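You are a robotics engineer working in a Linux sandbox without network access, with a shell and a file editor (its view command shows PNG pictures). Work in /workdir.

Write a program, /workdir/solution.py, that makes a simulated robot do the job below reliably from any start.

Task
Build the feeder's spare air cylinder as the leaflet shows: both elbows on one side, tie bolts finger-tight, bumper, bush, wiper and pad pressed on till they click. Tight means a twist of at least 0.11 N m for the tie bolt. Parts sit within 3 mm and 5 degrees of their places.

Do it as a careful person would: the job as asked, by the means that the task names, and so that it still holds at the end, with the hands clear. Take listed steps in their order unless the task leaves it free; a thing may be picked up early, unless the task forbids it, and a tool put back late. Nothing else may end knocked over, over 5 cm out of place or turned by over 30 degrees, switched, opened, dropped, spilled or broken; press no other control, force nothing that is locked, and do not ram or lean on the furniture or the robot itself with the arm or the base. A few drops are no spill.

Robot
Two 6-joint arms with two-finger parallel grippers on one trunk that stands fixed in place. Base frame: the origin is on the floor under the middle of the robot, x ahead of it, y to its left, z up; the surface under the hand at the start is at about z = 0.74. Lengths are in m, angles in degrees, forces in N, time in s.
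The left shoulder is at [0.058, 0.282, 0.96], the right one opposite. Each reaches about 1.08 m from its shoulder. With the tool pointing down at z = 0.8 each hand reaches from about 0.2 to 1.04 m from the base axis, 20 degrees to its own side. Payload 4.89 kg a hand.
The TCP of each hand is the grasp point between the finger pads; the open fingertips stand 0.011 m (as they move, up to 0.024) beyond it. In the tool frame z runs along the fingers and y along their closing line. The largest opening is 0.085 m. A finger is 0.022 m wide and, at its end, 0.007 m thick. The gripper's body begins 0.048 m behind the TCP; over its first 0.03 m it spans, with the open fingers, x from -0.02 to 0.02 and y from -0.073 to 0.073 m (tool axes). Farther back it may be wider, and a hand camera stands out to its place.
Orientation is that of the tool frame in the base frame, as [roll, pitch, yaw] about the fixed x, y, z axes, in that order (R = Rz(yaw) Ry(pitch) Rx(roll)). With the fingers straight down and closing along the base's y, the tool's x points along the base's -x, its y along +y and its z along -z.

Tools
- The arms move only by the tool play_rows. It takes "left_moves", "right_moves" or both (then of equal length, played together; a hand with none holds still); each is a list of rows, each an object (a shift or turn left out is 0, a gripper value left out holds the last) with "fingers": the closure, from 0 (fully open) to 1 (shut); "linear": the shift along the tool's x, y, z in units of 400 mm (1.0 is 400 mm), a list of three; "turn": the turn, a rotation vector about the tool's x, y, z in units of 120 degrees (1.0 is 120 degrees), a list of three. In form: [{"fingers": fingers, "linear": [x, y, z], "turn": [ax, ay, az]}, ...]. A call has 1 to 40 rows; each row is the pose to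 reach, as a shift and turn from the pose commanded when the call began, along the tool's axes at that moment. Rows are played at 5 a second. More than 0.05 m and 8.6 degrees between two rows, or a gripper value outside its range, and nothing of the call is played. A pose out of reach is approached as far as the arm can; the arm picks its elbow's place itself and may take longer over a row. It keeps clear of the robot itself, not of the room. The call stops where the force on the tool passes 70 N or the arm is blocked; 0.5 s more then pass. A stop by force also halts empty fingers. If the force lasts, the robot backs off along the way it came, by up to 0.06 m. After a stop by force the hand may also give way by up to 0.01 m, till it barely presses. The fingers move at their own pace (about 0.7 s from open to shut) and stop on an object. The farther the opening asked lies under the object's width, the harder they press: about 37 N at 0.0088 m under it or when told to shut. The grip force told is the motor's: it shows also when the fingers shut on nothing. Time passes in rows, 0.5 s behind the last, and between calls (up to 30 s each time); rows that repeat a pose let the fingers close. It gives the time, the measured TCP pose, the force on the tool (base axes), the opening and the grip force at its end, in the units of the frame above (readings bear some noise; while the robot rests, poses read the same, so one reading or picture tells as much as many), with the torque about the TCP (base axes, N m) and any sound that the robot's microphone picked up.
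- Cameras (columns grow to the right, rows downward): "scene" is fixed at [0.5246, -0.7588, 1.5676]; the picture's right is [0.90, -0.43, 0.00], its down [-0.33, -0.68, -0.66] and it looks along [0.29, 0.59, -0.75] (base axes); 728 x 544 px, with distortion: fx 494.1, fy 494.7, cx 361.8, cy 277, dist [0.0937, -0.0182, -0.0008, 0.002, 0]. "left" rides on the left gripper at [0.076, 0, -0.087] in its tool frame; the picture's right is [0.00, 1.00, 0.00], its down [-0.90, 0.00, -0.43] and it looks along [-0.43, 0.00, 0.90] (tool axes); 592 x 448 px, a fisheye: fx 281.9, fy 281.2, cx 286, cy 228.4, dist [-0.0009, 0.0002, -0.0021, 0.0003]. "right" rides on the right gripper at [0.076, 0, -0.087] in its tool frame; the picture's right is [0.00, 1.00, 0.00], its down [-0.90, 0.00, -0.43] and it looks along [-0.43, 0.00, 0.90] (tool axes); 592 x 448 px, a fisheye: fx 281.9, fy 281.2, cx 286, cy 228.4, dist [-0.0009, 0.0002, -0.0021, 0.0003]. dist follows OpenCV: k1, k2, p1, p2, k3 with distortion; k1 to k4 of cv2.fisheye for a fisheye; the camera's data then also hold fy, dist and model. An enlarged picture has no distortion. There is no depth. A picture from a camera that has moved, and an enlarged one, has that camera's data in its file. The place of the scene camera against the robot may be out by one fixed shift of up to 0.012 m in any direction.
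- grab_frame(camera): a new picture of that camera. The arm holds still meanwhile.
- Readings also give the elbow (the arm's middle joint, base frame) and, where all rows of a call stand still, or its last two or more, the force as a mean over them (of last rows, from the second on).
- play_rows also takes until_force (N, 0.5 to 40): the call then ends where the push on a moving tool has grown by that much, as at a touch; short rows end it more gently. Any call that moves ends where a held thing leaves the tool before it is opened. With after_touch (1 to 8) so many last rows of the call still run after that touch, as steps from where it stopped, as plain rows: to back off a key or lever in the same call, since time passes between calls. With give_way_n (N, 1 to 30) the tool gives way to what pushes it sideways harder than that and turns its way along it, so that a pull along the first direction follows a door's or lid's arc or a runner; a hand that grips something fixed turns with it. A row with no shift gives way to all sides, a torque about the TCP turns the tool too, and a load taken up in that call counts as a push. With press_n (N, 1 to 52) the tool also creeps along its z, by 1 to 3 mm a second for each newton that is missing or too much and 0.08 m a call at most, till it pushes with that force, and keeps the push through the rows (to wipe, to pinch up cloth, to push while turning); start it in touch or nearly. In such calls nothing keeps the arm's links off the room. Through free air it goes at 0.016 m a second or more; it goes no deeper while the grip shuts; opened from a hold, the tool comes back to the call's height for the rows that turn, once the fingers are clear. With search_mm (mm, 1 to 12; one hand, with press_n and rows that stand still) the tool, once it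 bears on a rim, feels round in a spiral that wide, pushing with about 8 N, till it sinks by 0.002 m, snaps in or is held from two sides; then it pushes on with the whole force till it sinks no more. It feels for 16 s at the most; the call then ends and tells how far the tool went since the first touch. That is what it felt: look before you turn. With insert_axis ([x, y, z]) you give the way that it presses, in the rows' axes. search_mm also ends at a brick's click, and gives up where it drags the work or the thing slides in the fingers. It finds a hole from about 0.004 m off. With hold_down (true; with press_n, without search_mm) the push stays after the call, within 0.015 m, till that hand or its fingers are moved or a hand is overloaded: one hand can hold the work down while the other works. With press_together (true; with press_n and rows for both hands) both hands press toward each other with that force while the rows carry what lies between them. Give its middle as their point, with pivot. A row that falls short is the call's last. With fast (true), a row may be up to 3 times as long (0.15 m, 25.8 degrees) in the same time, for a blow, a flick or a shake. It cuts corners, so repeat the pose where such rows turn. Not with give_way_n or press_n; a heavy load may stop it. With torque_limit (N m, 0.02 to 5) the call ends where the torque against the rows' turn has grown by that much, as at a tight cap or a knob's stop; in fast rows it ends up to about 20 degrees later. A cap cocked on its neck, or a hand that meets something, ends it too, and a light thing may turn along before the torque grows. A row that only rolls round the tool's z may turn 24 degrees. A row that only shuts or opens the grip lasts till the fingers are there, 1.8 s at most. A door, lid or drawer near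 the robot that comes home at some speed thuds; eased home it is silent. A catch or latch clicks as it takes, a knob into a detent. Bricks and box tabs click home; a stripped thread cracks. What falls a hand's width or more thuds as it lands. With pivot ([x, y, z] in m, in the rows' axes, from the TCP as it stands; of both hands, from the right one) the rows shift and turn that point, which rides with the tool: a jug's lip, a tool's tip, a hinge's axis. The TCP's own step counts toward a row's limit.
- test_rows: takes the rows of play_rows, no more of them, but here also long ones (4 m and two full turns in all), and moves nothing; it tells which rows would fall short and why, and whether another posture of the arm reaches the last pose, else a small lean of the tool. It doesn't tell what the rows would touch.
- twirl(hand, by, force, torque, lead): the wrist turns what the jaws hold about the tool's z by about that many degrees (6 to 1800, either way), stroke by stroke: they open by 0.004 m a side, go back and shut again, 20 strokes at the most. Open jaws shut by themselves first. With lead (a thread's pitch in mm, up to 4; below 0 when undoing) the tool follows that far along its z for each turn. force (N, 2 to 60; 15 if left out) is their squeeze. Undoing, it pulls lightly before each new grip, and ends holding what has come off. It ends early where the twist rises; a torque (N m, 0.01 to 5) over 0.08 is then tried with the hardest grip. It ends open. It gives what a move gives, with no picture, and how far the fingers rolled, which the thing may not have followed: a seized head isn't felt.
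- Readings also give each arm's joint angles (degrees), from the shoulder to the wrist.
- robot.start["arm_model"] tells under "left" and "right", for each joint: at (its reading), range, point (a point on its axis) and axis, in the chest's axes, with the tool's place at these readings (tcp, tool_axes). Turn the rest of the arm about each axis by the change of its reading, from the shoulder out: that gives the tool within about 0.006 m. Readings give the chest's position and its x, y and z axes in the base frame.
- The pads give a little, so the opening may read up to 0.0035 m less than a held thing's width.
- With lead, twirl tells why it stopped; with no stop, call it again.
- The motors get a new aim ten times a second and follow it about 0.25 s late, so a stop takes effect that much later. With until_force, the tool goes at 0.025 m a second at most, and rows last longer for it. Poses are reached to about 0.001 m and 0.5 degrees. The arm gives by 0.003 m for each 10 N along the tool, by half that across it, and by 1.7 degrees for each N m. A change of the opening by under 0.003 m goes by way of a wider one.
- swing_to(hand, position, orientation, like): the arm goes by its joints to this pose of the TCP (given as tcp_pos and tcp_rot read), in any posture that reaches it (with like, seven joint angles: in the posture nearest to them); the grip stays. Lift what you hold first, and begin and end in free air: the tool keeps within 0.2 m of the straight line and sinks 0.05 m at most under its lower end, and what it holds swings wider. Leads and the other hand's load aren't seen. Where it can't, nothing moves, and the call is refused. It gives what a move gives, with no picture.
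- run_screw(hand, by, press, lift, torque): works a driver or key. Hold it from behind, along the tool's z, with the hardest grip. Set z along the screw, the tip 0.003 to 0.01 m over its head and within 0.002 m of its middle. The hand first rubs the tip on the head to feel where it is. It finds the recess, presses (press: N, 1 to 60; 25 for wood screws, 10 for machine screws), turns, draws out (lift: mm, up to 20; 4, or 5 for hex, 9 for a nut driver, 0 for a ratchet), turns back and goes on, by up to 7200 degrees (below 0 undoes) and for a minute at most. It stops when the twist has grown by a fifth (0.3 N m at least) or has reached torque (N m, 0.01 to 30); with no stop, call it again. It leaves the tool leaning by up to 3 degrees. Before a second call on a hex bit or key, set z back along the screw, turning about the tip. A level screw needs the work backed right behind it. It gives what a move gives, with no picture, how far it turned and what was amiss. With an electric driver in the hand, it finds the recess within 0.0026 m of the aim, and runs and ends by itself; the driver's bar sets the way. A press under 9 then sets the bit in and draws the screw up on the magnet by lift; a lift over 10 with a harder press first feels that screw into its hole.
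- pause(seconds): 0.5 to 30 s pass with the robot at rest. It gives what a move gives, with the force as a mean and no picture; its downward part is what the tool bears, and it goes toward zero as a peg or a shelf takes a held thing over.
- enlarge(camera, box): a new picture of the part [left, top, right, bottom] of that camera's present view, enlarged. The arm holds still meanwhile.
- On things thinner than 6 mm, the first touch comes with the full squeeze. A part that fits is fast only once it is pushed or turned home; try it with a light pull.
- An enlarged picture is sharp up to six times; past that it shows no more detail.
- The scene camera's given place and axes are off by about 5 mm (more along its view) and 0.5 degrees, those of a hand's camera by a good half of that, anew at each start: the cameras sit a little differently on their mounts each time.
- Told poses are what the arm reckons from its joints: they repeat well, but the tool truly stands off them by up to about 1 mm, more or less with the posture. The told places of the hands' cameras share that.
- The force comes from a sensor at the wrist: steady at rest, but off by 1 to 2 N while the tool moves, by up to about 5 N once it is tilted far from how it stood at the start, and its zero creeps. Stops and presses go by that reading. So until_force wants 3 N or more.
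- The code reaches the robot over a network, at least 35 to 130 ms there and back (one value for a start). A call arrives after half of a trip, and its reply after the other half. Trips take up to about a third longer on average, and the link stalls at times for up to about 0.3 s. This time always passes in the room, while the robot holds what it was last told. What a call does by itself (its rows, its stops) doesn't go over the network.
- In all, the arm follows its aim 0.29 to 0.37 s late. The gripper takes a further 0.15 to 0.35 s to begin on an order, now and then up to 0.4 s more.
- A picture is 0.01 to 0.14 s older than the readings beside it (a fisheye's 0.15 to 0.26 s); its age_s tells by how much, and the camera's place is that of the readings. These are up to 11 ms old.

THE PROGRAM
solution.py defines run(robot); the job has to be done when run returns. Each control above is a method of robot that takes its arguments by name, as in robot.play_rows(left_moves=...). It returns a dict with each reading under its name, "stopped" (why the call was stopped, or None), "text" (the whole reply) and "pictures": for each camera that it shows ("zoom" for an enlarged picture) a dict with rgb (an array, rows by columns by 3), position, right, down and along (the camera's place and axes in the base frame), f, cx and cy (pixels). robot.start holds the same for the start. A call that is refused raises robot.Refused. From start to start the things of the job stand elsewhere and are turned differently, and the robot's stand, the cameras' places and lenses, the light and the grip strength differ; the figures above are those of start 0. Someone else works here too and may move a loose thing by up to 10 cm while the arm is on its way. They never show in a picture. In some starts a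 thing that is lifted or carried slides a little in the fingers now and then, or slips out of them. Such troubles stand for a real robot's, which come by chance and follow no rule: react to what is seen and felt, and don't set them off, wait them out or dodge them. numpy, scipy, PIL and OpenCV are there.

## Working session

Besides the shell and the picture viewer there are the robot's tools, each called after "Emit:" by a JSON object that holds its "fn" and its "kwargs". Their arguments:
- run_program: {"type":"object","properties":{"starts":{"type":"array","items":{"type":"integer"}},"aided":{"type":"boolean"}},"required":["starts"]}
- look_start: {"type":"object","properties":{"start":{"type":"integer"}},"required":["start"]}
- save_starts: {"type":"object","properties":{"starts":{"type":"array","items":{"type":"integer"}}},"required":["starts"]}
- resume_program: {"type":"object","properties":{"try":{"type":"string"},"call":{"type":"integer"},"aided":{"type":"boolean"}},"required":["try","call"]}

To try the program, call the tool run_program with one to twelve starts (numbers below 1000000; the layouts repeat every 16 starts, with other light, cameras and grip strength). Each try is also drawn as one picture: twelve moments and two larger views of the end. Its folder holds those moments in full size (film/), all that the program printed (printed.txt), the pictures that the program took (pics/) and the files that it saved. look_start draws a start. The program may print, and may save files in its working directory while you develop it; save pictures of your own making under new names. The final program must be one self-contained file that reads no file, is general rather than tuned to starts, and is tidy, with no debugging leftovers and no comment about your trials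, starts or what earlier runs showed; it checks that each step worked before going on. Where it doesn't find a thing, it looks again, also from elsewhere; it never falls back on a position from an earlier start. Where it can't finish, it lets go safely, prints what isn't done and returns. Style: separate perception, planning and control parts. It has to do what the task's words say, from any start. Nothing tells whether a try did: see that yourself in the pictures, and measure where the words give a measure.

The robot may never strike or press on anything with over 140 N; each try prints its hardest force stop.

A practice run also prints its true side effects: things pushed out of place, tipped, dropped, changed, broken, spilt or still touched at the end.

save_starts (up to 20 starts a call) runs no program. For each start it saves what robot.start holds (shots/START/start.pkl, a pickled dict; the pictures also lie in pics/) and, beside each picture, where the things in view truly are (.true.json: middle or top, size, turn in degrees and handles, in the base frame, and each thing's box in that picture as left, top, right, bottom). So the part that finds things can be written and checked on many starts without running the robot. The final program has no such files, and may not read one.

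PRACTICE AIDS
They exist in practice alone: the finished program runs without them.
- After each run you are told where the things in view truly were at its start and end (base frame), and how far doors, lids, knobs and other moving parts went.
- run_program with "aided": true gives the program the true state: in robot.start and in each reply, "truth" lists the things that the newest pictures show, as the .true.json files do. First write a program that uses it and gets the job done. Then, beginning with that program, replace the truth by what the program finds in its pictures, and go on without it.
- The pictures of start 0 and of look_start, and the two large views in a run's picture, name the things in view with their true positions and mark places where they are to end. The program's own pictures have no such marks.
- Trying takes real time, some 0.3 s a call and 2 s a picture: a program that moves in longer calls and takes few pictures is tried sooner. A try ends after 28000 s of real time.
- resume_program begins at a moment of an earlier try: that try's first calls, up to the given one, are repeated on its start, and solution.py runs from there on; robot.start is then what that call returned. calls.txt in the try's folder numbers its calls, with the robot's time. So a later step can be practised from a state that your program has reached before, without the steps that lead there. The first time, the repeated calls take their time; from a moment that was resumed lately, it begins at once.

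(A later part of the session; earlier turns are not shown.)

```bash
cd /workdir; cat dev/d1_top.py dev/d2_eyes.py
```

```text
class TopView:
    """Wide pictures laid over one another on level planes; columns run along x and rows along y."""

    CELL = 2 * MM
    CORNER = np.array([0.27, -0.76])
    SIZE = (496, 784)

    def __init__(self, views, height):
        self.views, self.height = views, height
        self.masks = [self._open_part(view) for view in views]
        self.bare = np.max([likeness(self._lay(view.hues, pixels), "teal") * (weight > 0.1)
                            for view, pixels, weight in self._planes(0.0)], axis=0) > 0.5

    @staticmethod
    def _open_part(view):
        mask = view.within(np.dstack(np.meshgrid(*map(np.arange, view.size)))).astype(np.uint8)
        gripper, tool = view.gripper
        for box in gripper.boxes:
            corners = view.project(tool.to_world(box_surface(box, 0.01)))
            cv2.fillConvexPoly(mask, cv2.convexHull(corners.astype(np.int32)), 0)
        return cv2.erode(mask, np.ones((7, 7), np.uint8)).astype(np.float32)

    @staticmethod
    def _lay(image, pixels):
        return cv2.remap(image, pixels, None, cv2.INTER_LINEAR)

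    def place(self, column, row, rise=0.0):
        x, y = self.CORNER[0] + self.CELL * column, self.CORNER[1] + self.CELL * row
        return np.stack([x, y, 0 * x + self.height + rise], -1)

    def _planes(self, rise):
        """For each view: where the cells of a plane lie in it, and how well it sees them."""
        coarse = self.place(*np.meshgrid(*(np.arange(3.5, size, 8) for size in self.SIZE)), rise)
        for view, mask in zip(self.views, self.masks):
            pixels = cv2.resize(view.project(coarse).astype(np.float32), self.SIZE)
            steepness = cv2.resize(unit(view.frame.p - coarse)[..., 2].astype(np.float32) ** 5, self.SIZE)
            yield view, pixels, self._lay(mask, pixels) * steepness

    def layers(self, rise, colour):
        """The colour's likeness and the edge field on a plane, as means over the views."""
        total, weights = 0, 0.02
        for view, pixels, weight in self._planes(rise):
            layers = [self._lay(likeness(view.hues, colour), pixels), edge_field(self._lay(view.tones, pixels), 3)]
            total, weights = total + np.dstack(layers) * weight[..., None], weights + weight
        return cv2.split(total / weights[..., None])

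    def _stencils(self, face, heading):
        half = int(face.size * MM / self.CELL) + 6
        fine = np.arange(-3 * half - 1, 3 * half + 2) * self.CELL / MM / 3
        x, y = np.einsum("ji,jkl->ikl", about_z(heading)[:2, :2], np.meshgrid(fine, fine))
        cover = cv2.resize(face.covers(x, y).astype(np.float32), (2 * half + 1,) * 2, interpolation=cv2.INTER_AREA)
        beside = cv2.dilate(cover, np.ones((9, 9))) - cv2.dilate(cover, np.ones((3, 3)))
        gy, gx = np.gradient(cv2.GaussianBlur(cover, (0, 0), 0.6))
        slope = np.hypot(gx, gy) + 1e-6
        return (cover / cover.sum() - 0.5 * beside / beside.sum(),
                (gx * gx - gy * gy) / slope / slope.sum(), 2 * gx * gy / slope / slope.sum())

    def candidates(self, face, foot, area):
        """The likeliest frames, with their scores, of a thing with that face whose foot is that high."""
        layers = self.layers(foot + face.height * MM, face.colour)
        best, headings = np.zeros_like(layers[0]), np.zeros_like(layers[0])
        for heading in face.headings:
            colour, cosine, sine = (cv2.filter2D(layer, -1, stencil)
                                    for layer, stencil in zip(layers, self._stencils(face, heading)))
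            score = np.maximum(colour, 0) * (cosine + sine) * area
            headings[score > best] = heading
            best = np.maximum(best, score)
        return [(score, upright(self.place(column, row, foot), headings[row, column]))
                for score, row, column in peaks(best, 0.4 * best.max())[:4]]


def peaks(scores, least=0.0):
    """The peaks of a picture of scores as (score, row, column), highest first."""
    rows, columns = np.nonzero((scores == cv2.dilate(scores, np.ones((21, 21)))) & (scores > max(least, 0.08)))
    return sorted(zip(scores[rows, columns], rows, columns), reverse=True)


def disc(diameter):
    cells = int(diameter / TopView.CELL) | 1
    return cv2.getStructuringElement(cv2.MORPH_ELLIPSE, (cells, cells))


class Survey:
    """Finds the things on the bench in a set of wide pictures, and enters them in its map."""

    def __init__(self, views, bench):
        self.views, self.bench = views, bench
        self.top = TopView(views, bench.height)
        self.cells = self.top.place(*np.meshgrid(*map(np.arange, TopView.SIZE)))

    def _views_of(self, frame):
        steepest = sorted(self.views, key=lambda view: -unit(view.frame.p - frame.p)[2])
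        return steepest[:2] + [view for view in steepest[2:] if unit(view.frame.p - frame.p)[2] > 0.7]

    def _under(self, thing, frame, margin):
        cover = np.zeros(self.cells.shape[:2], np.uint8)
        skin = (frame.to_world(thing.shape.skin)[:, :2] - TopView.CORNER) / TopView.CELL
        cv2.fillConvexPoly(cover, cv2.convexHull(skin.round().astype(np.int32)), 1)
        return cv2.dilate(cover, disc(2 * margin)) > 0

    def _turned_to_elbow(self, thing, frame):
        views, turns = self._views_of(frame), (0, 180) if thing is FIXTURE else (0, 90, 180, 270)
        return max((frame @ upright([0, 0, 0], turn) for turn in turns),
                   key=lambda turned: sum(view.elbow_contrast(thing, turned) for view in views))

    def _options(self, thing, foot, area):
        """Where the thing may stand, as (quality, thing, frame)."""
        for score, frame in self.top.candidates(thing.face, foot * MM, area):
            if thing in (FIXTURE, CAP):
                frame = self._turned_to_elbow(thing, frame)
            sighting = measure(self._views_of(frame), thing.shape, [frame], STANDING, 0)
            if sighting.support > 0.33 and score * sighting.support > 0.075:
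                yield score * sighting.support, thing, sighting.frame

    def _taken(self, thing, frame):
        """Whether something else is known to stand there."""
        for other, place in self.bench.places.items():
            if abs(place.p[2] - frame.p[2]) < 4 * MM:
                for face, offset in ((other.face, place.to_local(frame.p)), (thing.face, frame.to_local(place.p))):
                    if replace(face, inner=0).covers(*offset[:2] / MM):
                        return True
        return False

    def _enter(self, options):
        for _, thing, frame in sorted(options, key=lambda option: -option[0]):
            if thing not in self.bench.places and not self._taken(thing, frame):
                self.bench.places[thing] = frame

    def _enter_bolts(self):
        wanted = [bolt for bolt in BOLTS if bolt not in self.bench.places]
        holder, sightings = self.bench.places[HOLDER], []
        for along in HOLDER_HOLES:
            hole = upright(holder.to_world(np.array([along, 0, BOLTS[0].foot]) * MM))
            sighting = measure(self._views_of(hole), BOLT_SHAPE, [hole], LEANING, 0.006, [(HOLDER.shape, holder)])
            head = sighting.frame.to_world(BOLTS[0].face.points())
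            shares = [share for share in (view.colour_share(head, "teal") for view in self._views_of(hole)) if share is not None]
            if sighting.support > 0.4 and shares and np.mean(shares) < 0.5 and sighting.frame.lean < 6:
                sightings.append(sighting)
        sightings = sorted(sightings, key=lambda sighting: -sighting.support)[:len(wanted)]
        for bolt, sighting in zip(wanted, sorted(sightings, key=lambda sighting: -sighting.frame.p[1])):
            self.bench.places[bolt] = sighting.frame

    def _blocked(self):
        """The cells that are not bare bench, and those of them that belong to something bulky."""
        blocked = cv2.morphologyEx((~self.top.bare).astype(np.uint8), cv2.MORPH_OPEN, disc(0.008))
        blocked = cv2.morphologyEx(blocked, cv2.MORPH_CLOSE, disc(0.02))
        blocked[self._under(FIXTURE, self.bench.fixture, 0.01)] = 0
        return blocked, cv2.morphologyEx(blocked, cv2.MORPH_OPEN, disc(0.125))

    def enter_surroundings(self):
        """The bench's edges, and points on the bulky things: the leaflet slopes back, the rest is upright."""
        blocked, bulky = self._blocked()
        columns, rows = (np.nonzero(self.top.bare.sum(axis) > 100)[0][[0, -1]] for axis in (0, 1))
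        self.bench.edges = self.top.place(columns, rows)[:, :2].T
        clutter = cv2.dilate(bulky, disc(0.06)) & blocked
        for thing, frame in self.bench.places.items():
            clutter[self._under(thing, frame, 0.012) & (bulky == 0)] = 0
        clutter = cv2.dilate(cv2.morphologyEx(clutter, cv2.MORPH_OPEN, disc(0.02)), disc(0.012))
        depth = cv2.distanceTransform(clutter, cv2.DIST_L2, 3) * TopView.CELL
        white = cv2.blur((self.top.layers(0.0, "grey")[0] - 0.4) * clutter, (45, 45)) > 0
        heights = np.where(white, np.minimum(0.008 + 2 * TopView.CELL * np.cumsum(clutter, axis=1), 0.275), 0.15)
        chosen = np.zeros_like(white)
        chosen[rows[0] + 12:rows[1] - 12:5, columns[0]:columns[1] - 12:5] = True
        chosen &= (clutter > 0) & (depth < 0.16) & (self.cells[..., 0] > self.bench.fixture.p[0])
        rim = chosen & (depth < 0.013)
        self.bench.clutter = np.vstack([self.cells[chosen] + heights[chosen, None] * UP] + [
            self.cells[rim & (heights > rise)] + rise * UP for rise in np.arange(0.005, 0.275, 0.015)])

    def enter_all(self):
        """Looks for every thing that has no place in the map yet."""
        if FIXTURE not in self.bench.places:
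            self._enter(self._options(FIXTURE, 0, 1))
            if FIXTURE not in self.bench.places:
                return
        _, bulky = self._blocked()
        for things in (RACKS, LEAFLET_ORDER):
            wanted = [thing for thing in things if thing not in self.bench.places and thing not in BOLTS]
            self._enter(option for thing in wanted for foot in {thing.foot, 0}
                        for option in self._options(thing, foot, 1 - bulky))
        if HOLDER in self.bench.places:
            self._enter_bolts()
        self.enter_surroundings()

    def new_patches(self, earlier, part):
        """The places that show the part's colour and did not in an earlier survey, clearest first."""
        rise, blur = part.shape.radius, 0.4 * part.shape.bulk / TopView.CELL
        now, then = (cv2.GaussianBlur(survey.top.layers(rise, part.face.colour)[0], (0, 0), blur) for survey in (self, earlier))
        scores = (now - cv2.dilate(then, disc(0.01))) * (0.6 + 0.4 * cv2.blur(earlier.top.bare * 1.0, (9, 9)))
        scores *= in_boxes(self.cells[..., :2], [self.bench.edges + [0.015, -0.015]])
        for thing, frame in self.bench.places.items():
            if isinstance(thing, Part) and thing is not part:
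                scores[self._under(thing, frame, 0.012 if thing in self.bench.fitted else 0.002)] = 0
        return [self.top.place(column, row, rise) for _, row, column in peaks(scores)[:6]]

    def refine(self):
        """Measures the loose things again, as after the cameras have been calibrated."""
        for thing in self.bench.loose():
            frame = self.bench.places[thing]
            spread = LEANING if thing in BOLTS else STANDING
            sighting = measure(self._views_of(frame), thing.shape, [frame], spread, 0.008, self.bench.bodies(thing))
            if sighting.support > 0.45:
                self.bench.places[thing] = sighting.frame


def leanings(frame, *angles):
    """The frame, then the same tipped all ways by each of the angles."""
    return [frame] + [frame.swung(frame.p, about_z(heading)[:, 0], angle)
                      for angle in angles for heading in range(0, 360, 90 if angle < 15 else 30)]


class Eyes:
    """Takes pictures with the hand cameras and measures things in them."""

    def __init__(self, robot, bench):
        self.robot, self.bench = robot, bench
        self.mounts = {hand: np.zeros(6) for hand in HANDS}
        self.teals = {hand: [] for hand in HANDS}

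    def _view(self, arm, picture):
        frame = Frame(arm.tool.to_world(CAMERA_PLACE), told_frame(picture).R).nudged(self.mounts[arm.hand])
        view = View(picture, arm.hand, frame, (Gripper(arm.opening, 0.7 * MM), arm.tool))
        if view.model == "fisheye":
            self.teals[arm.hand].append(view.bench_colour(self.bench.height))
        view.balance(np.median(self.teals[arm.hand], axis=0))
        return view

    def wide(self, arm):
        arm.wait()
        return self._view(arm, self.robot.grab_frame(camera=arm.hand)["pictures"][arm.hand])

    def close_up(self, arm, shape, frame, margin, heights=(-1, 1)):
        """An enlarged picture of the shape between two heights, with a margin round it."""
        arm.wait()
        look = unit(CAMERA_LOOK)
        mount = Frame(CAMERA_PLACE, np.array([[0, 1, 0], np.cross(look, [0, 1, 0]), look]).T)
        camera = Camera(self.robot.start["pictures"][arm.hand], arm.tool @ mount.nudged(self.mounts[arm.hand]))
        skin = shape.skin[(shape.skin[:, 2] >= heights[0]) & (shape.skin[:, 2] <= heights[1])]
        points = frame.to_world(skin[::3])[:, None] + margin * np.vstack([np.eye(3), -np.eye(3)])
        pixels = np.clip(camera.project(points.reshape(-1, 3)), 0, camera.size)
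        half = np.clip(np.ptp(pixels, axis=0).max() / 2, camera.size[0] / 12, camera.size[1] / 2)
        middle = np.clip((pixels.min(0) + pixels.max(0)) / 2, half, camera.size - half)
        box = [int(round(edge)) for edge in np.r_[middle - half, middle + half]]
        return self._view(arm, self.robot.enlarge(camera=arm.hand, box=box)["pictures"]["zoom"])

    def calibrate(self, hand, views):
        """Finds how the camera sits on its mount, and the fixture, from views all round the fixture."""
        def fixture(values):
            return self.bench.fixture.nudged(np.r_[values[:3], 0, 0, values[3]])

        def frames_of(values):
            return [view.frame @ view.frame.nudged(values[4:]).inverse() @ fixture(values) for view in views]

        spread = [0.01, 0.01, 0.0002, 0.03] + [0.003] * 3 + [0.003] * 3
        values, support = None, 0.0
        for reach in (0.016, 0.004, 0.001):
            values, support, _ = fit_edges(views, FIXTURE.shape, frames_of, spread, reach, self.bench.bodies(FIXTURE), values)
        self.mounts[hand] = self.mounts[hand] + values[4:]
        return Sighting(fixture(values), support)

    def missing(self, view):
        """The loose things in whose places on the map the view shows bare bench."""
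        gone = []
        for thing in self.bench.loose():
            frame = self.bench.places[thing]
            if thing not in BOLTS and unit(view.frame.p - frame.p)[2] > 0.7 and frame.lean < 4:
                bare = view.colour_share(frame.to_world(thing.face.points()), "teal", self.bench.bodies(thing))
                if (bare or 0.0) > (0.2 if thing in RACKS else 0.65):
                    gone.append(thing)
        return gone

    def _doubted(self, view, part, sighting):
        """The sighting, with no support left if the part's colour is not there, however lit."""
        points = sighting.frame.to_world(part.face.points())
        share = view.colour_share(points, part.face.colour, self.bench.bodies(part), (0.5, 0.5, 1 if part.face.colour == "black" else 6))
        return sighting if share is None or share > 0.1 else Sighting(sighting.frame, 0.0)

    def standing(self, arm, part):
        """Measures a part near where the map has it."""
        frame, others = self.bench.places[part], self.bench.bodies(part)
        view = self.close_up(arm, part.shape, frame, 0.012)
        if frame.lean > TOPPLED:
            return measure([view], part.shape, [frame], UPRIGHT if frame.lean > OVERTURNED else LYING, 0.008, others)
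        foot = min(self.bench.height + np.array([0, part.foot, part.seat]) * MM, key=lambda z: abs(z - frame.p[2]))
        if abs(foot - frame.p[2]) > 3 * MM and frame.lean < 4 and not self.bench.threaded(part, frame):
            foot = frame.p[2]
        level = upright(np.r_[frame.to_world(part.face.height * MM * UP)[:2], foot], frame.heading)
        if part in BOLTS:
            best = measure([view], part.shape, [frame, level], LEANING, 0.008, others)
        else:
            best = measure([view], part.shape, [level], UPRIGHT, 0.01, others)
        if best.support < 0.7 or frame.lean > 4 or abs(foot - frame.p[2]) > 3 * MM:
            best = best.unless_beaten(measure([view], part.shape, leanings(frame, 8, 22), ANYHOW, 0.008, others))
        return self._doubted(view, part, best)

    def around(self, arm, part, spot):
        """An enlarged picture that shows the part, however it lies, if it is near the spot."""
        ball = block_shape(*[2 * part.shape.bulk / MM] * 3)
        return self.close_up(arm, ball, upright(spot - part.shape.bulk * UP), 0.012 + 0.3 * part.shape.height)

    def in_hand(self, arm):
        """Measures the held part, which may have slid or swung in the fingers; gives the view of its foot too."""
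        part, held, tool = arm.part, arm.held, arm.tool
        grip = part.grip * MM + arm.grasp.offset[2]
        ends = [(grip - 0.01, grip + 0.03), (0, 0.026)] if part.slender else [(-1, 1)]
        views = [self.close_up(arm, part.shape, held, 0.012, heights) for heights in ends]
        pivot, step = held.to_world(grip * UP), min(6.0, np.degrees(0.004 / max(grip, MM)))
        slides = np.arange(0, min(part.shape.height - grip + 0.002, 0.025), 0.006)
        slips = sorted(((slide, k) for slide in slides for k in range(-6, 7)), key=lambda slip: slip[0] / 0.006 + abs(slip[1]))
        guesses = [held.swung(pivot, tool.R[:, 1], k * step).shifted(-slide * UP) for slide, k in slips]
        best = measure(views, part.shape, guesses, GRIPPED, 0.004, self.bench.bodies())
        sight, rise = best.frame.p - views[0].frame.p, best.frame.p[2] - held.p[2]
        if abs(rise / unit(sight)[2]) < 1.5 * MM:
            best.frame = best.frame.shifted(-sight * rise / sight[2])
        return best, views[-1]

    def bolt_hole(self, arm, view):
        """How far the cap's hole for the held bolt lies beside the bolt's seat."""
        cap, seat = self.bench.seat(CAP), self.bench.seat(arm.part)
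        others = self.bench.bodies(CAP) + [(BOLT_SHAPE, arm.held)]
        sighting = measure([view], CAP.shape, [cap], UPRIGHT, 0.003, others)
        return (sighting.frame.to_world(cap.to_local(seat.p)) - seat.p) * [1, 1, 0] * (sighting.support > 0.6)

    def at_seat(self, arm, part):
        """Measures a part that has been let go on the assembly."""
        seat, others = self.bench.seat(part), self.bench.bodies(part)
        view = self.close_up(arm, part.shape, seat, 0.015)
        best = measure([view], part.shape, [seat], SEATED, 0.002, others)
        if best.support < 0.75 or not self.bench.seated(part, best.frame):
            angle = min(10.0, np.degrees(0.005 / part.shape.height))
            best = best.unless_beaten(measure([view], part.shape, leanings(seat.shifted(0.005 * UP), angle), ANYHOW, 0.008, others))
        return self._doubted(view, part, best)
```

```bash
cd /workdir; cat dev/f_ctrl.py; cat dev/spy.py dev/rec.py dev/x4.py dev/x4_plan.py dev/mkx.py
```

```text
# ======================================================================================
# Control
# ======================================================================================

SNUG = 0.07              # N m: a bolt's head has come down on the cap
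TIGHT = 0.12             # N m: the 0.11 that makes a bolt tight, and a margin
LIGHT_GRIP = 15.0        # N: enough to push a part home; a hard grip wrenches at the catches
GIVE = 0.48 * MM         # how far the arm stays behind its aim for each newton that it pushes with


class Trouble(Exception):
    """A step did not work."""


class Ears:
    """Counts the clicks of catches that take, and the pops of those that spring loose."""

    def __init__(self):
        self.clicks = self.pops = 0

    def hear(self, reply):
        self.clicks += reply["text"].count("snap")
        self.pops += reply["text"].count("pop")

    def begin_step(self):
        self.clicks = self.pops = 0

    @property
    def balance(self):
        return self.clicks - self.pops


class Arm:
    """Moves one hand and keeps its readings. aim is the pose that the robot was last told to hold."""

    def __init__(self, robot, hand, readings, ears, planner):
        self.robot, self.hand, self.readings, self.ears, self.planner = robot, hand, readings, ears, planner
        self.model = planner.arms[hand]
        self.part, self.grasp, self.hold = None, None, None
        self.aim = self.tool
        self.squeeze = 2 * LIGHT_GRIP

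    def call(self, control, **arguments):
        try:
            reply = getattr(self.robot, control)(**arguments)
        except self.robot.Refused as refusal:
            self.aim = self.tool
            raise Trouble(f"a move was refused ({refusal})") from refusal
        self.readings.update(reply)
        self.ears.hear(reply)
        return reply

    def reading(self, name):
        return self.readings[f"{self.hand}_{name}"]

    @property
    def tool(self):
        turn = Rotation.from_euler("xyz", self.reading("tcp_rot"), degrees=True)
        return Frame(np.array(self.reading("tcp_pos")), turn.as_matrix())

    @property
    def opening(self):
        return self.reading("opening")

    @property
    def held(self):
        """Where the held part is."""
        return self.tool @ self.hold

    def holds(self, part):
        return -0.0045 < self.opening - part.width * MM < 0.002 and self.reading("finger_force") > 3

    def track_aim(self, asked, touched):
        """The joints stick a little, so a reading near the pose asked for counts only in part."""
        tool = self.tool
        shift, turn = tool.p - asked.p, Rotation.from_matrix(tool.R @ asked.R.T)
        share = np.where((np.abs(shift) > 1.5 * MM) | (touched & (UP > 0)), 1.0, 0.25)
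        turn = turn if turn.magnitude() > np.radians(1.0) else Rotation.from_rotvec(0.25 * turn.as_rotvec())
        self.aim = Frame(asked.p + share * shift, turn.as_matrix() @ asked.R)

    def play(self, poses, **options):
        """Plays the poses as rows; tells why that stopped early, if it did."""
        poses = [pose for a, b in zip([self.aim] + poses, poses) for pose in self.model.between(a, b, 0.045, 8)]
        for first in range(0, len(poses), 40):
            batch = poses[first:first + 40]
            steps = [self.aim.inverse() @ pose for pose in batch]
            rows = [{"linear": (step.p / 0.4).tolist(),
                     "turn": (Rotation.from_matrix(step.R).as_rotvec(degrees=True) / 120).tolist()} for step in steps]
            stopped = self.call("play_rows", **{self.hand + "_moves": rows}, **options)["stopped"]
            if stopped and "now the measured one" in stopped:
                self.aim = self.tool
            else:
                self.track_aim(batch[-1], bool(stopped) or "press_n" in options)
            if self.part and not self.holds(self.part):
                raise Trouble(f"the {self.part.name} left the fingers")
            if stopped:
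                return stopped
        return None

    def glide(self, goal, step=0.02, **options):
        return self.play(self.model.between(self.aim, goal, step), **options)

    def rise(self, height, step=0.02):
        """Goes straight up from where the tool is, as far as the arm reaches."""
        height += max(0.0, self.tool.p[2] - self.aim.p[2])
        poses = self.model.between(self.aim, self.aim.shifted(height * UP), step)
        return self.play([pose for pose in poses if self.model.posture(pose)])

    def feel(self, goal, step=0.004, force=4.5):
        """Moves slowly towards goal; tells whether something was met on the way."""
        return self.glide(goal, step, until_force=force) is not None

    def travel(self, goal):
        """Goes by a clear way to the goal, or as near to it as the arm reaches."""
        goal, load = self.model.within_reach(goal, 0.004), self.part and (self.part.shape, self.hold)
        path = goal and self.planner.route(self.hand, self.aim, goal, self.opening, load)
        if path is None:
            raise Trouble("there is no clear way for the hand")
        stopped = self.play(path + path[-1:])
        if stopped or np.linalg.norm(self.tool.p - goal.p) > 0.015:
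            raise Trouble(f"the hand did not arrive ({stopped or 'out of reach'})")

    def set_opening(self, opening):
        closure = float(np.clip(1 - opening / FULL_OPENING, 0, 1))
        self.call("play_rows", **{self.hand + "_moves": [{"fingers": closure}]})

    def shut(self):
        self.set_opening(0)
        self.squeeze = max(self.reading("finger_force"), LIGHT_GRIP)

    def shut_lightly(self, part):
        """The squeeze grows with the opening asked for, and is full at 8.8 mm under the part's width."""
        self.set_opening((part.width - 1 - 8.8 * LIGHT_GRIP / self.squeeze) * MM)

    def open_wide(self):
        if self.opening < FULL_OPENING - 0.005:
            self.set_opening(FULL_OPENING)

    def press(self, force, rows=6):
        """Pushes straight down with that force."""
        self.play([self.aim] * rows, press_n=force, insert_axis=(-self.aim.R[2]).tolist())
        self.aim = self.aim.shifted(-GIVE * np.clip(self.reading("force")[2], 0, force) * UP)

    def ease(self):
        """Takes most of the push off the tool."""
        behind = self.tool.p[2] - self.aim.p[2]
        if behind > 2 * MM:
            self.glide(self.aim.shifted(0.7 * behind * UP), 0.002)

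    def wait(self):
        self.call("pause", seconds=0.5)


def ring_of(radius, count):
    return [radius * about_z(360 * k / count)[:, 0] for k in range(count)]


class Hand(Arm):
    """The handiwork that the job needs."""

    PECKS = ring_of(1.2 * MM, 6) + ring_of(2.4 * MM, 10)
    PRISING_PATH = [(30, -3.5), (27, -3.5), (27, -3.5), (26, -1.5), (25, 0.5), (24, 2.5), (22, 3.5), (20, 3.5),
                    (20, 3.5), (26, 3.5), (26, 12), (26, 25)]

    def prise(self, frame, way):
        """Slides a fingertip under the seal and pushes that side of it up onto its peg."""
        def pose(away, rise):
            return prising_pose(frame, way.yaw, np.sign(way.tilt), away, rise)

        self.glide(pose(34, 20))
        self.feel(pose(34, -3.5))
        self.play([pose(away, rise) for away, rise in self.PRISING_PATH])

    def grip(self, part, frame, grasp, lightly=False):
        """Comes down on the part from right above it and shuts the fingers."""
        goal = grasp.tool(part, frame)
        self.glide(goal.shifted((overlap(part, frame, goal) + 0.008) * (frame.axis if frame.lean < 12 else UP)))
        if part is SEAL:
            self.glide(goal.shifted(0.005 * UP))
            self.feel(goal.shifted(-0.006 * UP), 0.001, 3)
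        else:
            self.straddle(goal)
        if lightly:
            self.shut_lightly(part)
        else:
            self.shut()
        if not self.holds(part):
            self.set_opening(grasp.opening)
            raise Trouble(f"the fingers did not get the {part.name}")
        hold = self.tool.inverse() @ frame
        if part is not SEAL:
            hold = hold.shifted([0, -hold.to_world((part.grip * MM + grasp.offset[2]) * UP)[1], 0])
        self.part, self.grasp, self.hold = part, grasp, hold

    def let_go(self, opening=None):
        part, self.part = self.part, None
        self.ease()
        self.set_opening(opening or part.width * MM + 0.008)

    def withdraw(self):
        """Lets go and rises till the fingers are clear of the part."""
        height = overlap(self.part, self.held, self.tool)
        self.let_go()
        self.rise(height + 0.022)

    def lift(self, shift):
        """Draws the gripped part off its place, and lets it settle whenever it catches."""
        goal = self.aim.shifted(shift)
        for _ in range(3):
            if not self.feel(goal, 0.005, 6 if self.part.foot else 12):
                return
        self.glide(goal, 0.005)

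    def carrying(self, frame):
        """The tool's pose that puts the held part at the frame."""
        return frame @ self.hold.inverse()

    def height_over(self, seat):
        return (self.held.p[2] - seat.p[2]) / MM

    def peck(self, seat, offset, start, end):
        """Lowers the held part, offset beside its seat, between two heights (mm) or till it bears."""
        def pose(height):
            return self.carrying(seat.shifted(offset + height * MM * UP))

        light = self.part is SEAL or self.part in BOLTS
        self.glide(pose(start))
        for _ in range(4):
            if not self.feel(pose(end), 0.005, 4 if light else 7) or light or self.clicked():
                break
            met = self.height_over(seat)
            self.press(10)
            if self.clicked() or not end < self.height_over(seat) < met - 1.5:
                break
        return self.height_over(seat)

    def lower(self, seat, depth, home):
        """Lowers the held part towards depth (mm over the seat) till it is under home; feels round where it sticks."""
        offset, pecks = np.zeros(3), list(self.PECKS)
        stuck = self.peck(seat, offset, self.height_over(seat), depth)
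        while stuck > home and not self.clicked():
            if not pecks:
                return False
            beside = offset + pecks.pop(0)
            self.rise(0.003)
            height = self.peck(seat, beside, stuck + 3, depth)
            if height < max(stuck - 2.5, home):
                stuck, offset, pecks = height, beside, list(self.PECKS)
        return True

    def clicked(self):
        return self.ears.balance > 0

    def slacken(self):
        if self.reading("finger_force") > 1.7 * LIGHT_GRIP:
            self.shut_lightly(self.part)

    def push_home(self, seat):
        """Pushes the held part over its last millimetres, gently so that nothing springs out again."""
        self.feel(self.aim.shifted(-(self.height_over(seat) + 7) * MM * UP), 0.0008, 11)

    def tamp(self, pose, opening, forces):
        """Presses on something with the fingertips, which meet it near the pose; harder and harder till it clicks."""
        self.set_opening(opening)
        self.travel(pose.shifted(0.015 * UP))
        if self.feel(pose.shifted(-0.012 * UP), 0.002):
            for force in forces:
                if not self.clicked():
                    self.press(force, 10)
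        self.ease()
        self.rise(0.025, 0.01)

    def stroke(self, bolt, poses, opening, **limit):
        """Takes a new hold of the bolt's head and turns it; tells whether the twist grew to the limit."""
        self.glide(poses[0])
        self.shut()
        held = self.holds(bolt)
        stopped = held and self.glide(poses[-1], **limit)
        self.set_opening(opening)
        if not held:
            raise Trouble(f"the fingers did not get {bolt.name}")
        return "torque" in (stopped or "")

    def straddle(self, pose):
        """Comes down with the open fingers on both sides of something."""
        if self.feel(pose) and self.tool.p[2] > pose.p[2] + 0.003:
            raise Trouble("the fingers met something on their way down")

    def tighten(self, bolt, seat, grasp):
        """Runs the bolt down and draws it up till it bears the twist that is wanted.

        A stop at the limit swings the head back a little, so full strokes come last.
        """
        long, firm = (stroke_poses(bolt, seat, grasp, stroke) for stroke in (LONG_STROKE, FIRM_STROKE))
        over = self.model.within_reach(long[1].shifted(0.02 * UP), 0.004)
        self.set_opening(grasp.opening + 0.008)
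        self.travel(over)
        self.straddle(long[1])
        self.shut()
        self.set_opening(grasp.opening)
        tight = False
        if any(self.stroke(bolt, long, grasp.opening, torque_limit=SNUG) for _ in range(34)):
            self.glide(long[1])
            self.straddle(firm[1])
            for _ in range(int(200 / self.squeeze)):
                self.stroke(bolt, firm, grasp.opening)
            tight = any(self.stroke(bolt, firm, grasp.opening, torque_limit=TIGHT) for _ in range(6))
            for _ in range(2):
                self.stroke(bolt, firm, grasp.opening)
            self.glide(firm[1])
        self.glide(long[1])
        self.glide(over)
        if not tight:
            raise Trouble(f"{bolt.name} does not come tight")


# ---- dev logging
def _spy():
    global run
    real_run = run
    R = []
    def note(*a): R[0].note(*a)
    def wrap(cls, name, after):
        f = getattr(cls, name)
        def g(s, *a, **k):
            pre = after(s, None, None, *a) if after.__name__.startswith('pre_') else None
            r = f(s, *a, **k)
            after(s, pre if pre is not None else True, r, *a)
            return r
        setattr(cls, name, g)
    def tr(name):
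        return [(t['centre'], t['foot_top_z'][0], t['tilt']) for t in R[0].last.get('truth') or [] if t['name'] in name and 'bolt' not in name]
    def snap(s, kind, arm, part=None):
        b = s.bench
        R[0].pics[-1].setdefault('ctx', dict(kind=kind, part=part and part.name, mounts={h: m.copy() for h, m in s.mounts.items()}, places={t.name: (f.p, f.R) for t, f in b.places.items()}, fitted=[p.name for p in b.fitted], hold=arm and arm.part and (arm.hold.p, arm.hold.R)))
    def standing(s, pre, r, arm, part): snap(s, 'standing', arm, part); note(' seen', part.name, arm.hand[0], tool_angles(arm.tool.R).round(), rel(r.frame, s.bench.places[part]), round(r.support, 2), *tr(part.name))
    def in_hand(s, pre, r, arm): snap(s, 'in_hand', arm, arm.part); note(' hand', tool_angles(arm.tool.R).round(), rel(r[0].frame, arm.held), round(r[0].support, 2), round(r[0].detail, 2))
    def at_seat(s, pre, r, arm, part): snap(s, 'at_seat', arm, part); note(' placed', rel(r.frame, s.bench.seat(part)), round(r.support, 2), 'clicks', arm.ears.balance, *tr(part.name))
    def hole(s, pre, r, arm, view): note(' hole', r * 1000)
    def calib(s, pre, r, hand, views): note('calib', hand, len(views), s.mounts[hand] * 1000, r.frame.p * 1000, round(r.frame.heading, 2), round(r.support, 2))
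    def missing(s, pre, r, view):
        snap(s, 'missing', None)
        if r: note(' GONE', [(t.name, [view.colour_share(s.bench.places[t].to_world(t.face.points()), c, s.bench.bodies(t)) for c in (t.face.colour, 'teal')]) for t in r])
    def peck(s, pre, r, seat, offset, a, b): note('  peck', offset[:2] * 1000, rel(s.held, seat), s.reading('force'), s.ears.balance)
    def pre_tighten(s, pre, r, bolt, seat, grasp):
        if pre is None: return R[0].n
        note(' tighten', bolt.name, grasp.hand[0], r, 'calls', R[0].n - pre)
    def pre_survey(s, pre, r):
        if pre is None: return dict(s.bench.places)
        b = s.bench
        note('survey', 'missing', [t.name for t in (FIXTURE, *RACKS, *LEAFLET_ORDER) if t not in b.places], 'changed', [(t.name, f.p.round(3).tolist()) for t, f in b.places.items() if pre and (t not in pre or np.linalg.norm(pre[t].p - f.p) > 0.006)])
        pickle.dump(dict(edges=b.edges, clutter=b.clutter, places={t.name: (f.p, f.R) for t, f in b.places.items()}), open('map.pkl' if s.surveys == 1 else f'map{s.surveys}.pkl', 'wb'))
    def truth(part):
        return [(t['centre'], t['tilt']) for t in R[0].last.get('truth') or [] if t['name'] in part.name and (t['tilt'] > 10 or 'bolt' not in part.name)]
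    def desc(part, f): return f and f'mid={f.to_world(part.shape.height / 2 * UP).round(3).tolist()} lean={f.lean:.0f} head={f.heading:.0f}'
    def around(s, pre, r, arm, part, spot): snap(s, 'examine', None, part); R[0].pics[-1]['ctx']['spot'] = spot
    def examine(s, pre, r, part, spot): note('EXAMINE', part.name, spot.round(3).tolist(), desc(part, s.bench.places.get(part)), *truth(part))
    def detour(s, pre, r, part, frame): note('DETOUR', part.name, desc(part, frame), '->', r and (r[0].hand[0], r[0].yaw, r[0].tilt, round(r[0].cost, 1), desc(part, r[1])))
    for cls, name, f in ((Eyes, 'around', around), (Job, 'examine', examine), (Planner, 'detour', detour), (Eyes, 'standing', standing), (Eyes, 'in_hand', in_hand), (Eyes, 'at_seat', at_seat), (Eyes, 'bolt_hole', hole), (Eyes, 'calibrate', calib), (Eyes, 'missing', missing), (Hand, 'peck', peck), (Hand, 'tighten', pre_tighten), (Job, 'survey', pre_survey)): wrap(cls, name, f)
    def run(robot):
        import builtins
        globals()['print'] = lambda *a: (builtins.print(f'[{R[0].n}]', *a), note('PRINT', *a))
        R.append(Rec(robot)); t0 = time.time()
        try: real_run(R[0])
        except Exception: print(traceback.format_exc())
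        R[0].grab_frame(camera='scene'); R[0].save(); print('calls', R[0].n, 'real', round(time.time() - t0), 'cpu', round(time.process_time()))
_spy()


import pickle, base64, traceback, time
np.set_printoptions(precision=2, suppress=True, linewidth=200)
class Rec:
    """dev wrapper: logs calls and pictures"""
    def __init__(s, robot):
        s._r = robot; s.start = robot.start; s.Refused = robot.Refused; s.last = dict(robot.start); s.n = 0; s.pics = []; s.f = open('trace.txt', 'w'); s.truth = {}
    def __getattr__(s, name):
        def f(**k):
            s.n += 1
            r = getattr(s._r, name)(**k)
            s.last.update(r)
            h = k.get('hand') or ('left' if 'left_moves' in k else 'right' if 'right_moves' in k else None)
            opt = {a: b for a, b in k.items() if not a.endswith('_moves') and a != 'insert_axis'}
            extra = [x for x in r['text'].split('\n') if not x.startswith(('left_', 'right_', 'chest', 't:', 'left joints', 'right joints'))]
            line = f"{s.n} {name} {opt}"
            if h:
                rows = k.get(h + '_moves', [])
                line += f" {h[0]} n={len(rows)} t={r['t']} {r[h+'_tcp_pos']} {r[h+'_tcp_rot']} F{r[h+'_force']} T{r[h+'_torque']} o={r[h+'_opening']} g={r[h+'_finger_force']}"
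            s.f.write(line + ' ' + ' | '.join(extra) + '\n'); s.f.flush()
            for c, p in (r.get('pictures') or {}).items():
                q = dict(p); q['jpg'] = cv2.imencode('.png', np.ascontiguousarray(q.pop('rgb')))[1]
                s.pics.append(dict(q, n=s.n, cam=k.get('camera'), truth=r.get('truth'), readings={a: b for a, b in s.last.items() if a.startswith(('left_', 'right_'))}))
            return r
        return f
    def note(s, *a):
        t = ' '.join(str(x) for x in a); s.f.write(f'## [{s.n}] ' + t + '\n'); s.f.flush()
    def save(s):
        pickle.dump(s.pics, open('log.pkl', 'wb'))
def rel(a, b):
    d = b.inverse() @ a
    return f"d={d.p*1000} r={Rotation.from_matrix(d.R).as_rotvec(degrees=True)}"


_insert = Job.insert
_todo = []
def _ins(s, arm, seat, anew):
    part = arm.part
    if part in _todo:
        _todo.remove(part); rng = s.rng
        goal = arm.model.within_reach(arm.carrying(seat.shifted((part.entry * MM + HOVER) * UP)), 0.004)
        path = s.planner.route(arm.hand, arm.aim, goal, arm.opening, (part.shape, arm.hold))
        k = int(rng.integers(1, max(len(path) - 2, 2)))
        path = path + path[-1:] * 3
        arm.play(path[:k])
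        tip = rng.uniform(3, 9) * rng.choice([-1, 1])
        poses = [p.swung(p.p, p.R[:, 1], tip * (i + 1)) for i, p in enumerate(path[k:k + 3])]
        steps = [arm.aim.inverse() @ p for p in poses]
        rows = [dict(linear=(q.p / 0.4).tolist(), turn=(Rotation.from_matrix(q.R).as_rotvec(degrees=True) / 120).tolist(), fingers=float(max(0, 1 - (arm.opening + 0.012) / 0.085))) for q in steps]
        arm.call('play_rows', **{arm.hand + '_moves': rows}, fast=True); arm.aim = arm.tool
        arm.set_opening(0)
        arm.robot.note('DROP', part.name, arm.tool.p)
        raise Trouble(f"the {part.name} was dropped by the harness")
    return _insert(s, arm, seat, anew)
Job.insert = _ins
def _build(s):
    pics = s.eyes.robot.start['pictures']
    names = DROPS[round(pics['scene']['f'], 1), round(pics['scene']['position'][0], 2)].split()
    _todo.extend(eval(n) for n in names)
    s.rng = np.random.default_rng(int(abs(pics['scene']['position'][0]) * 1e4) + SEED)
    s.prepare()
    for part in LEAFLET_ORDER:
        try: s.fit(part)
        except Trouble as t:
            print('GAVE UP', t)
            if part in (ROD, BARREL, CAP, BUSH): return
    if PAD in s.bench.fitted:
        for p in (BUSH, WIPER):
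            s.ears.begin_step()
            try: s.press_again(p, PAD)
            except Trouble as t: print('press_again', t)
            print('pressed again', p.name, s.ears.clicks, s.ears.pops)
Job.build = _build
Job.ATTEMPTS = 5


DROPS={(589.8, np.float64(0.29)): 'CUSHION BOLTS[2] BUSH', (638.7, np.float64(0.38)): 'ROD BUSH', (725.3, np.float64(0.25)): 'TUBE BOLTS[0] PAD', (633.4, np.float64(0.25)): 'BARREL BUSH', (563.3, np.float64(0.48)): 'CAP WIPER', (659.3, np.float64(0.15)): 'SEAL BOLTS[3] PAD', (574.8, np.float64(0.32)): 'RING BOLTS[1] BUSH', (725.3, np.float64(0.47)): 'BUMPER BOLTS[2] PAD', (627.4, np.float64(0.38)): 'ROD WIPER BOLTS[1]', (615.2, np.float64(0.5)): 'BARREL BOLTS[0] BUSH', (725.3, np.float64(0.17)): 'TUBE PAD', (700.5, np.float64(0.24)): 'CAP BOLTS[3] BUSH'}
SEED=0
# mkx.py : writes x4_plan.py from a dict start->parts
import pickle,sys
plan=eval(sys.argv[1]); out={}
for n,v in plan.items():
    s=pickle.load(open(f'/workdir/shots/{n}/start.pkl','rb')); out[round(s['pictures']['scene']['f'],1),round(s['pictures']['scene']['position'][0],2)]=v
open('/workdir/dev/x4_plan.py','w').write(f'\n\nDROPS={out!r}\nSEED={sys.argv[2] if len(sys.argv)>2 else 0}\n')
```

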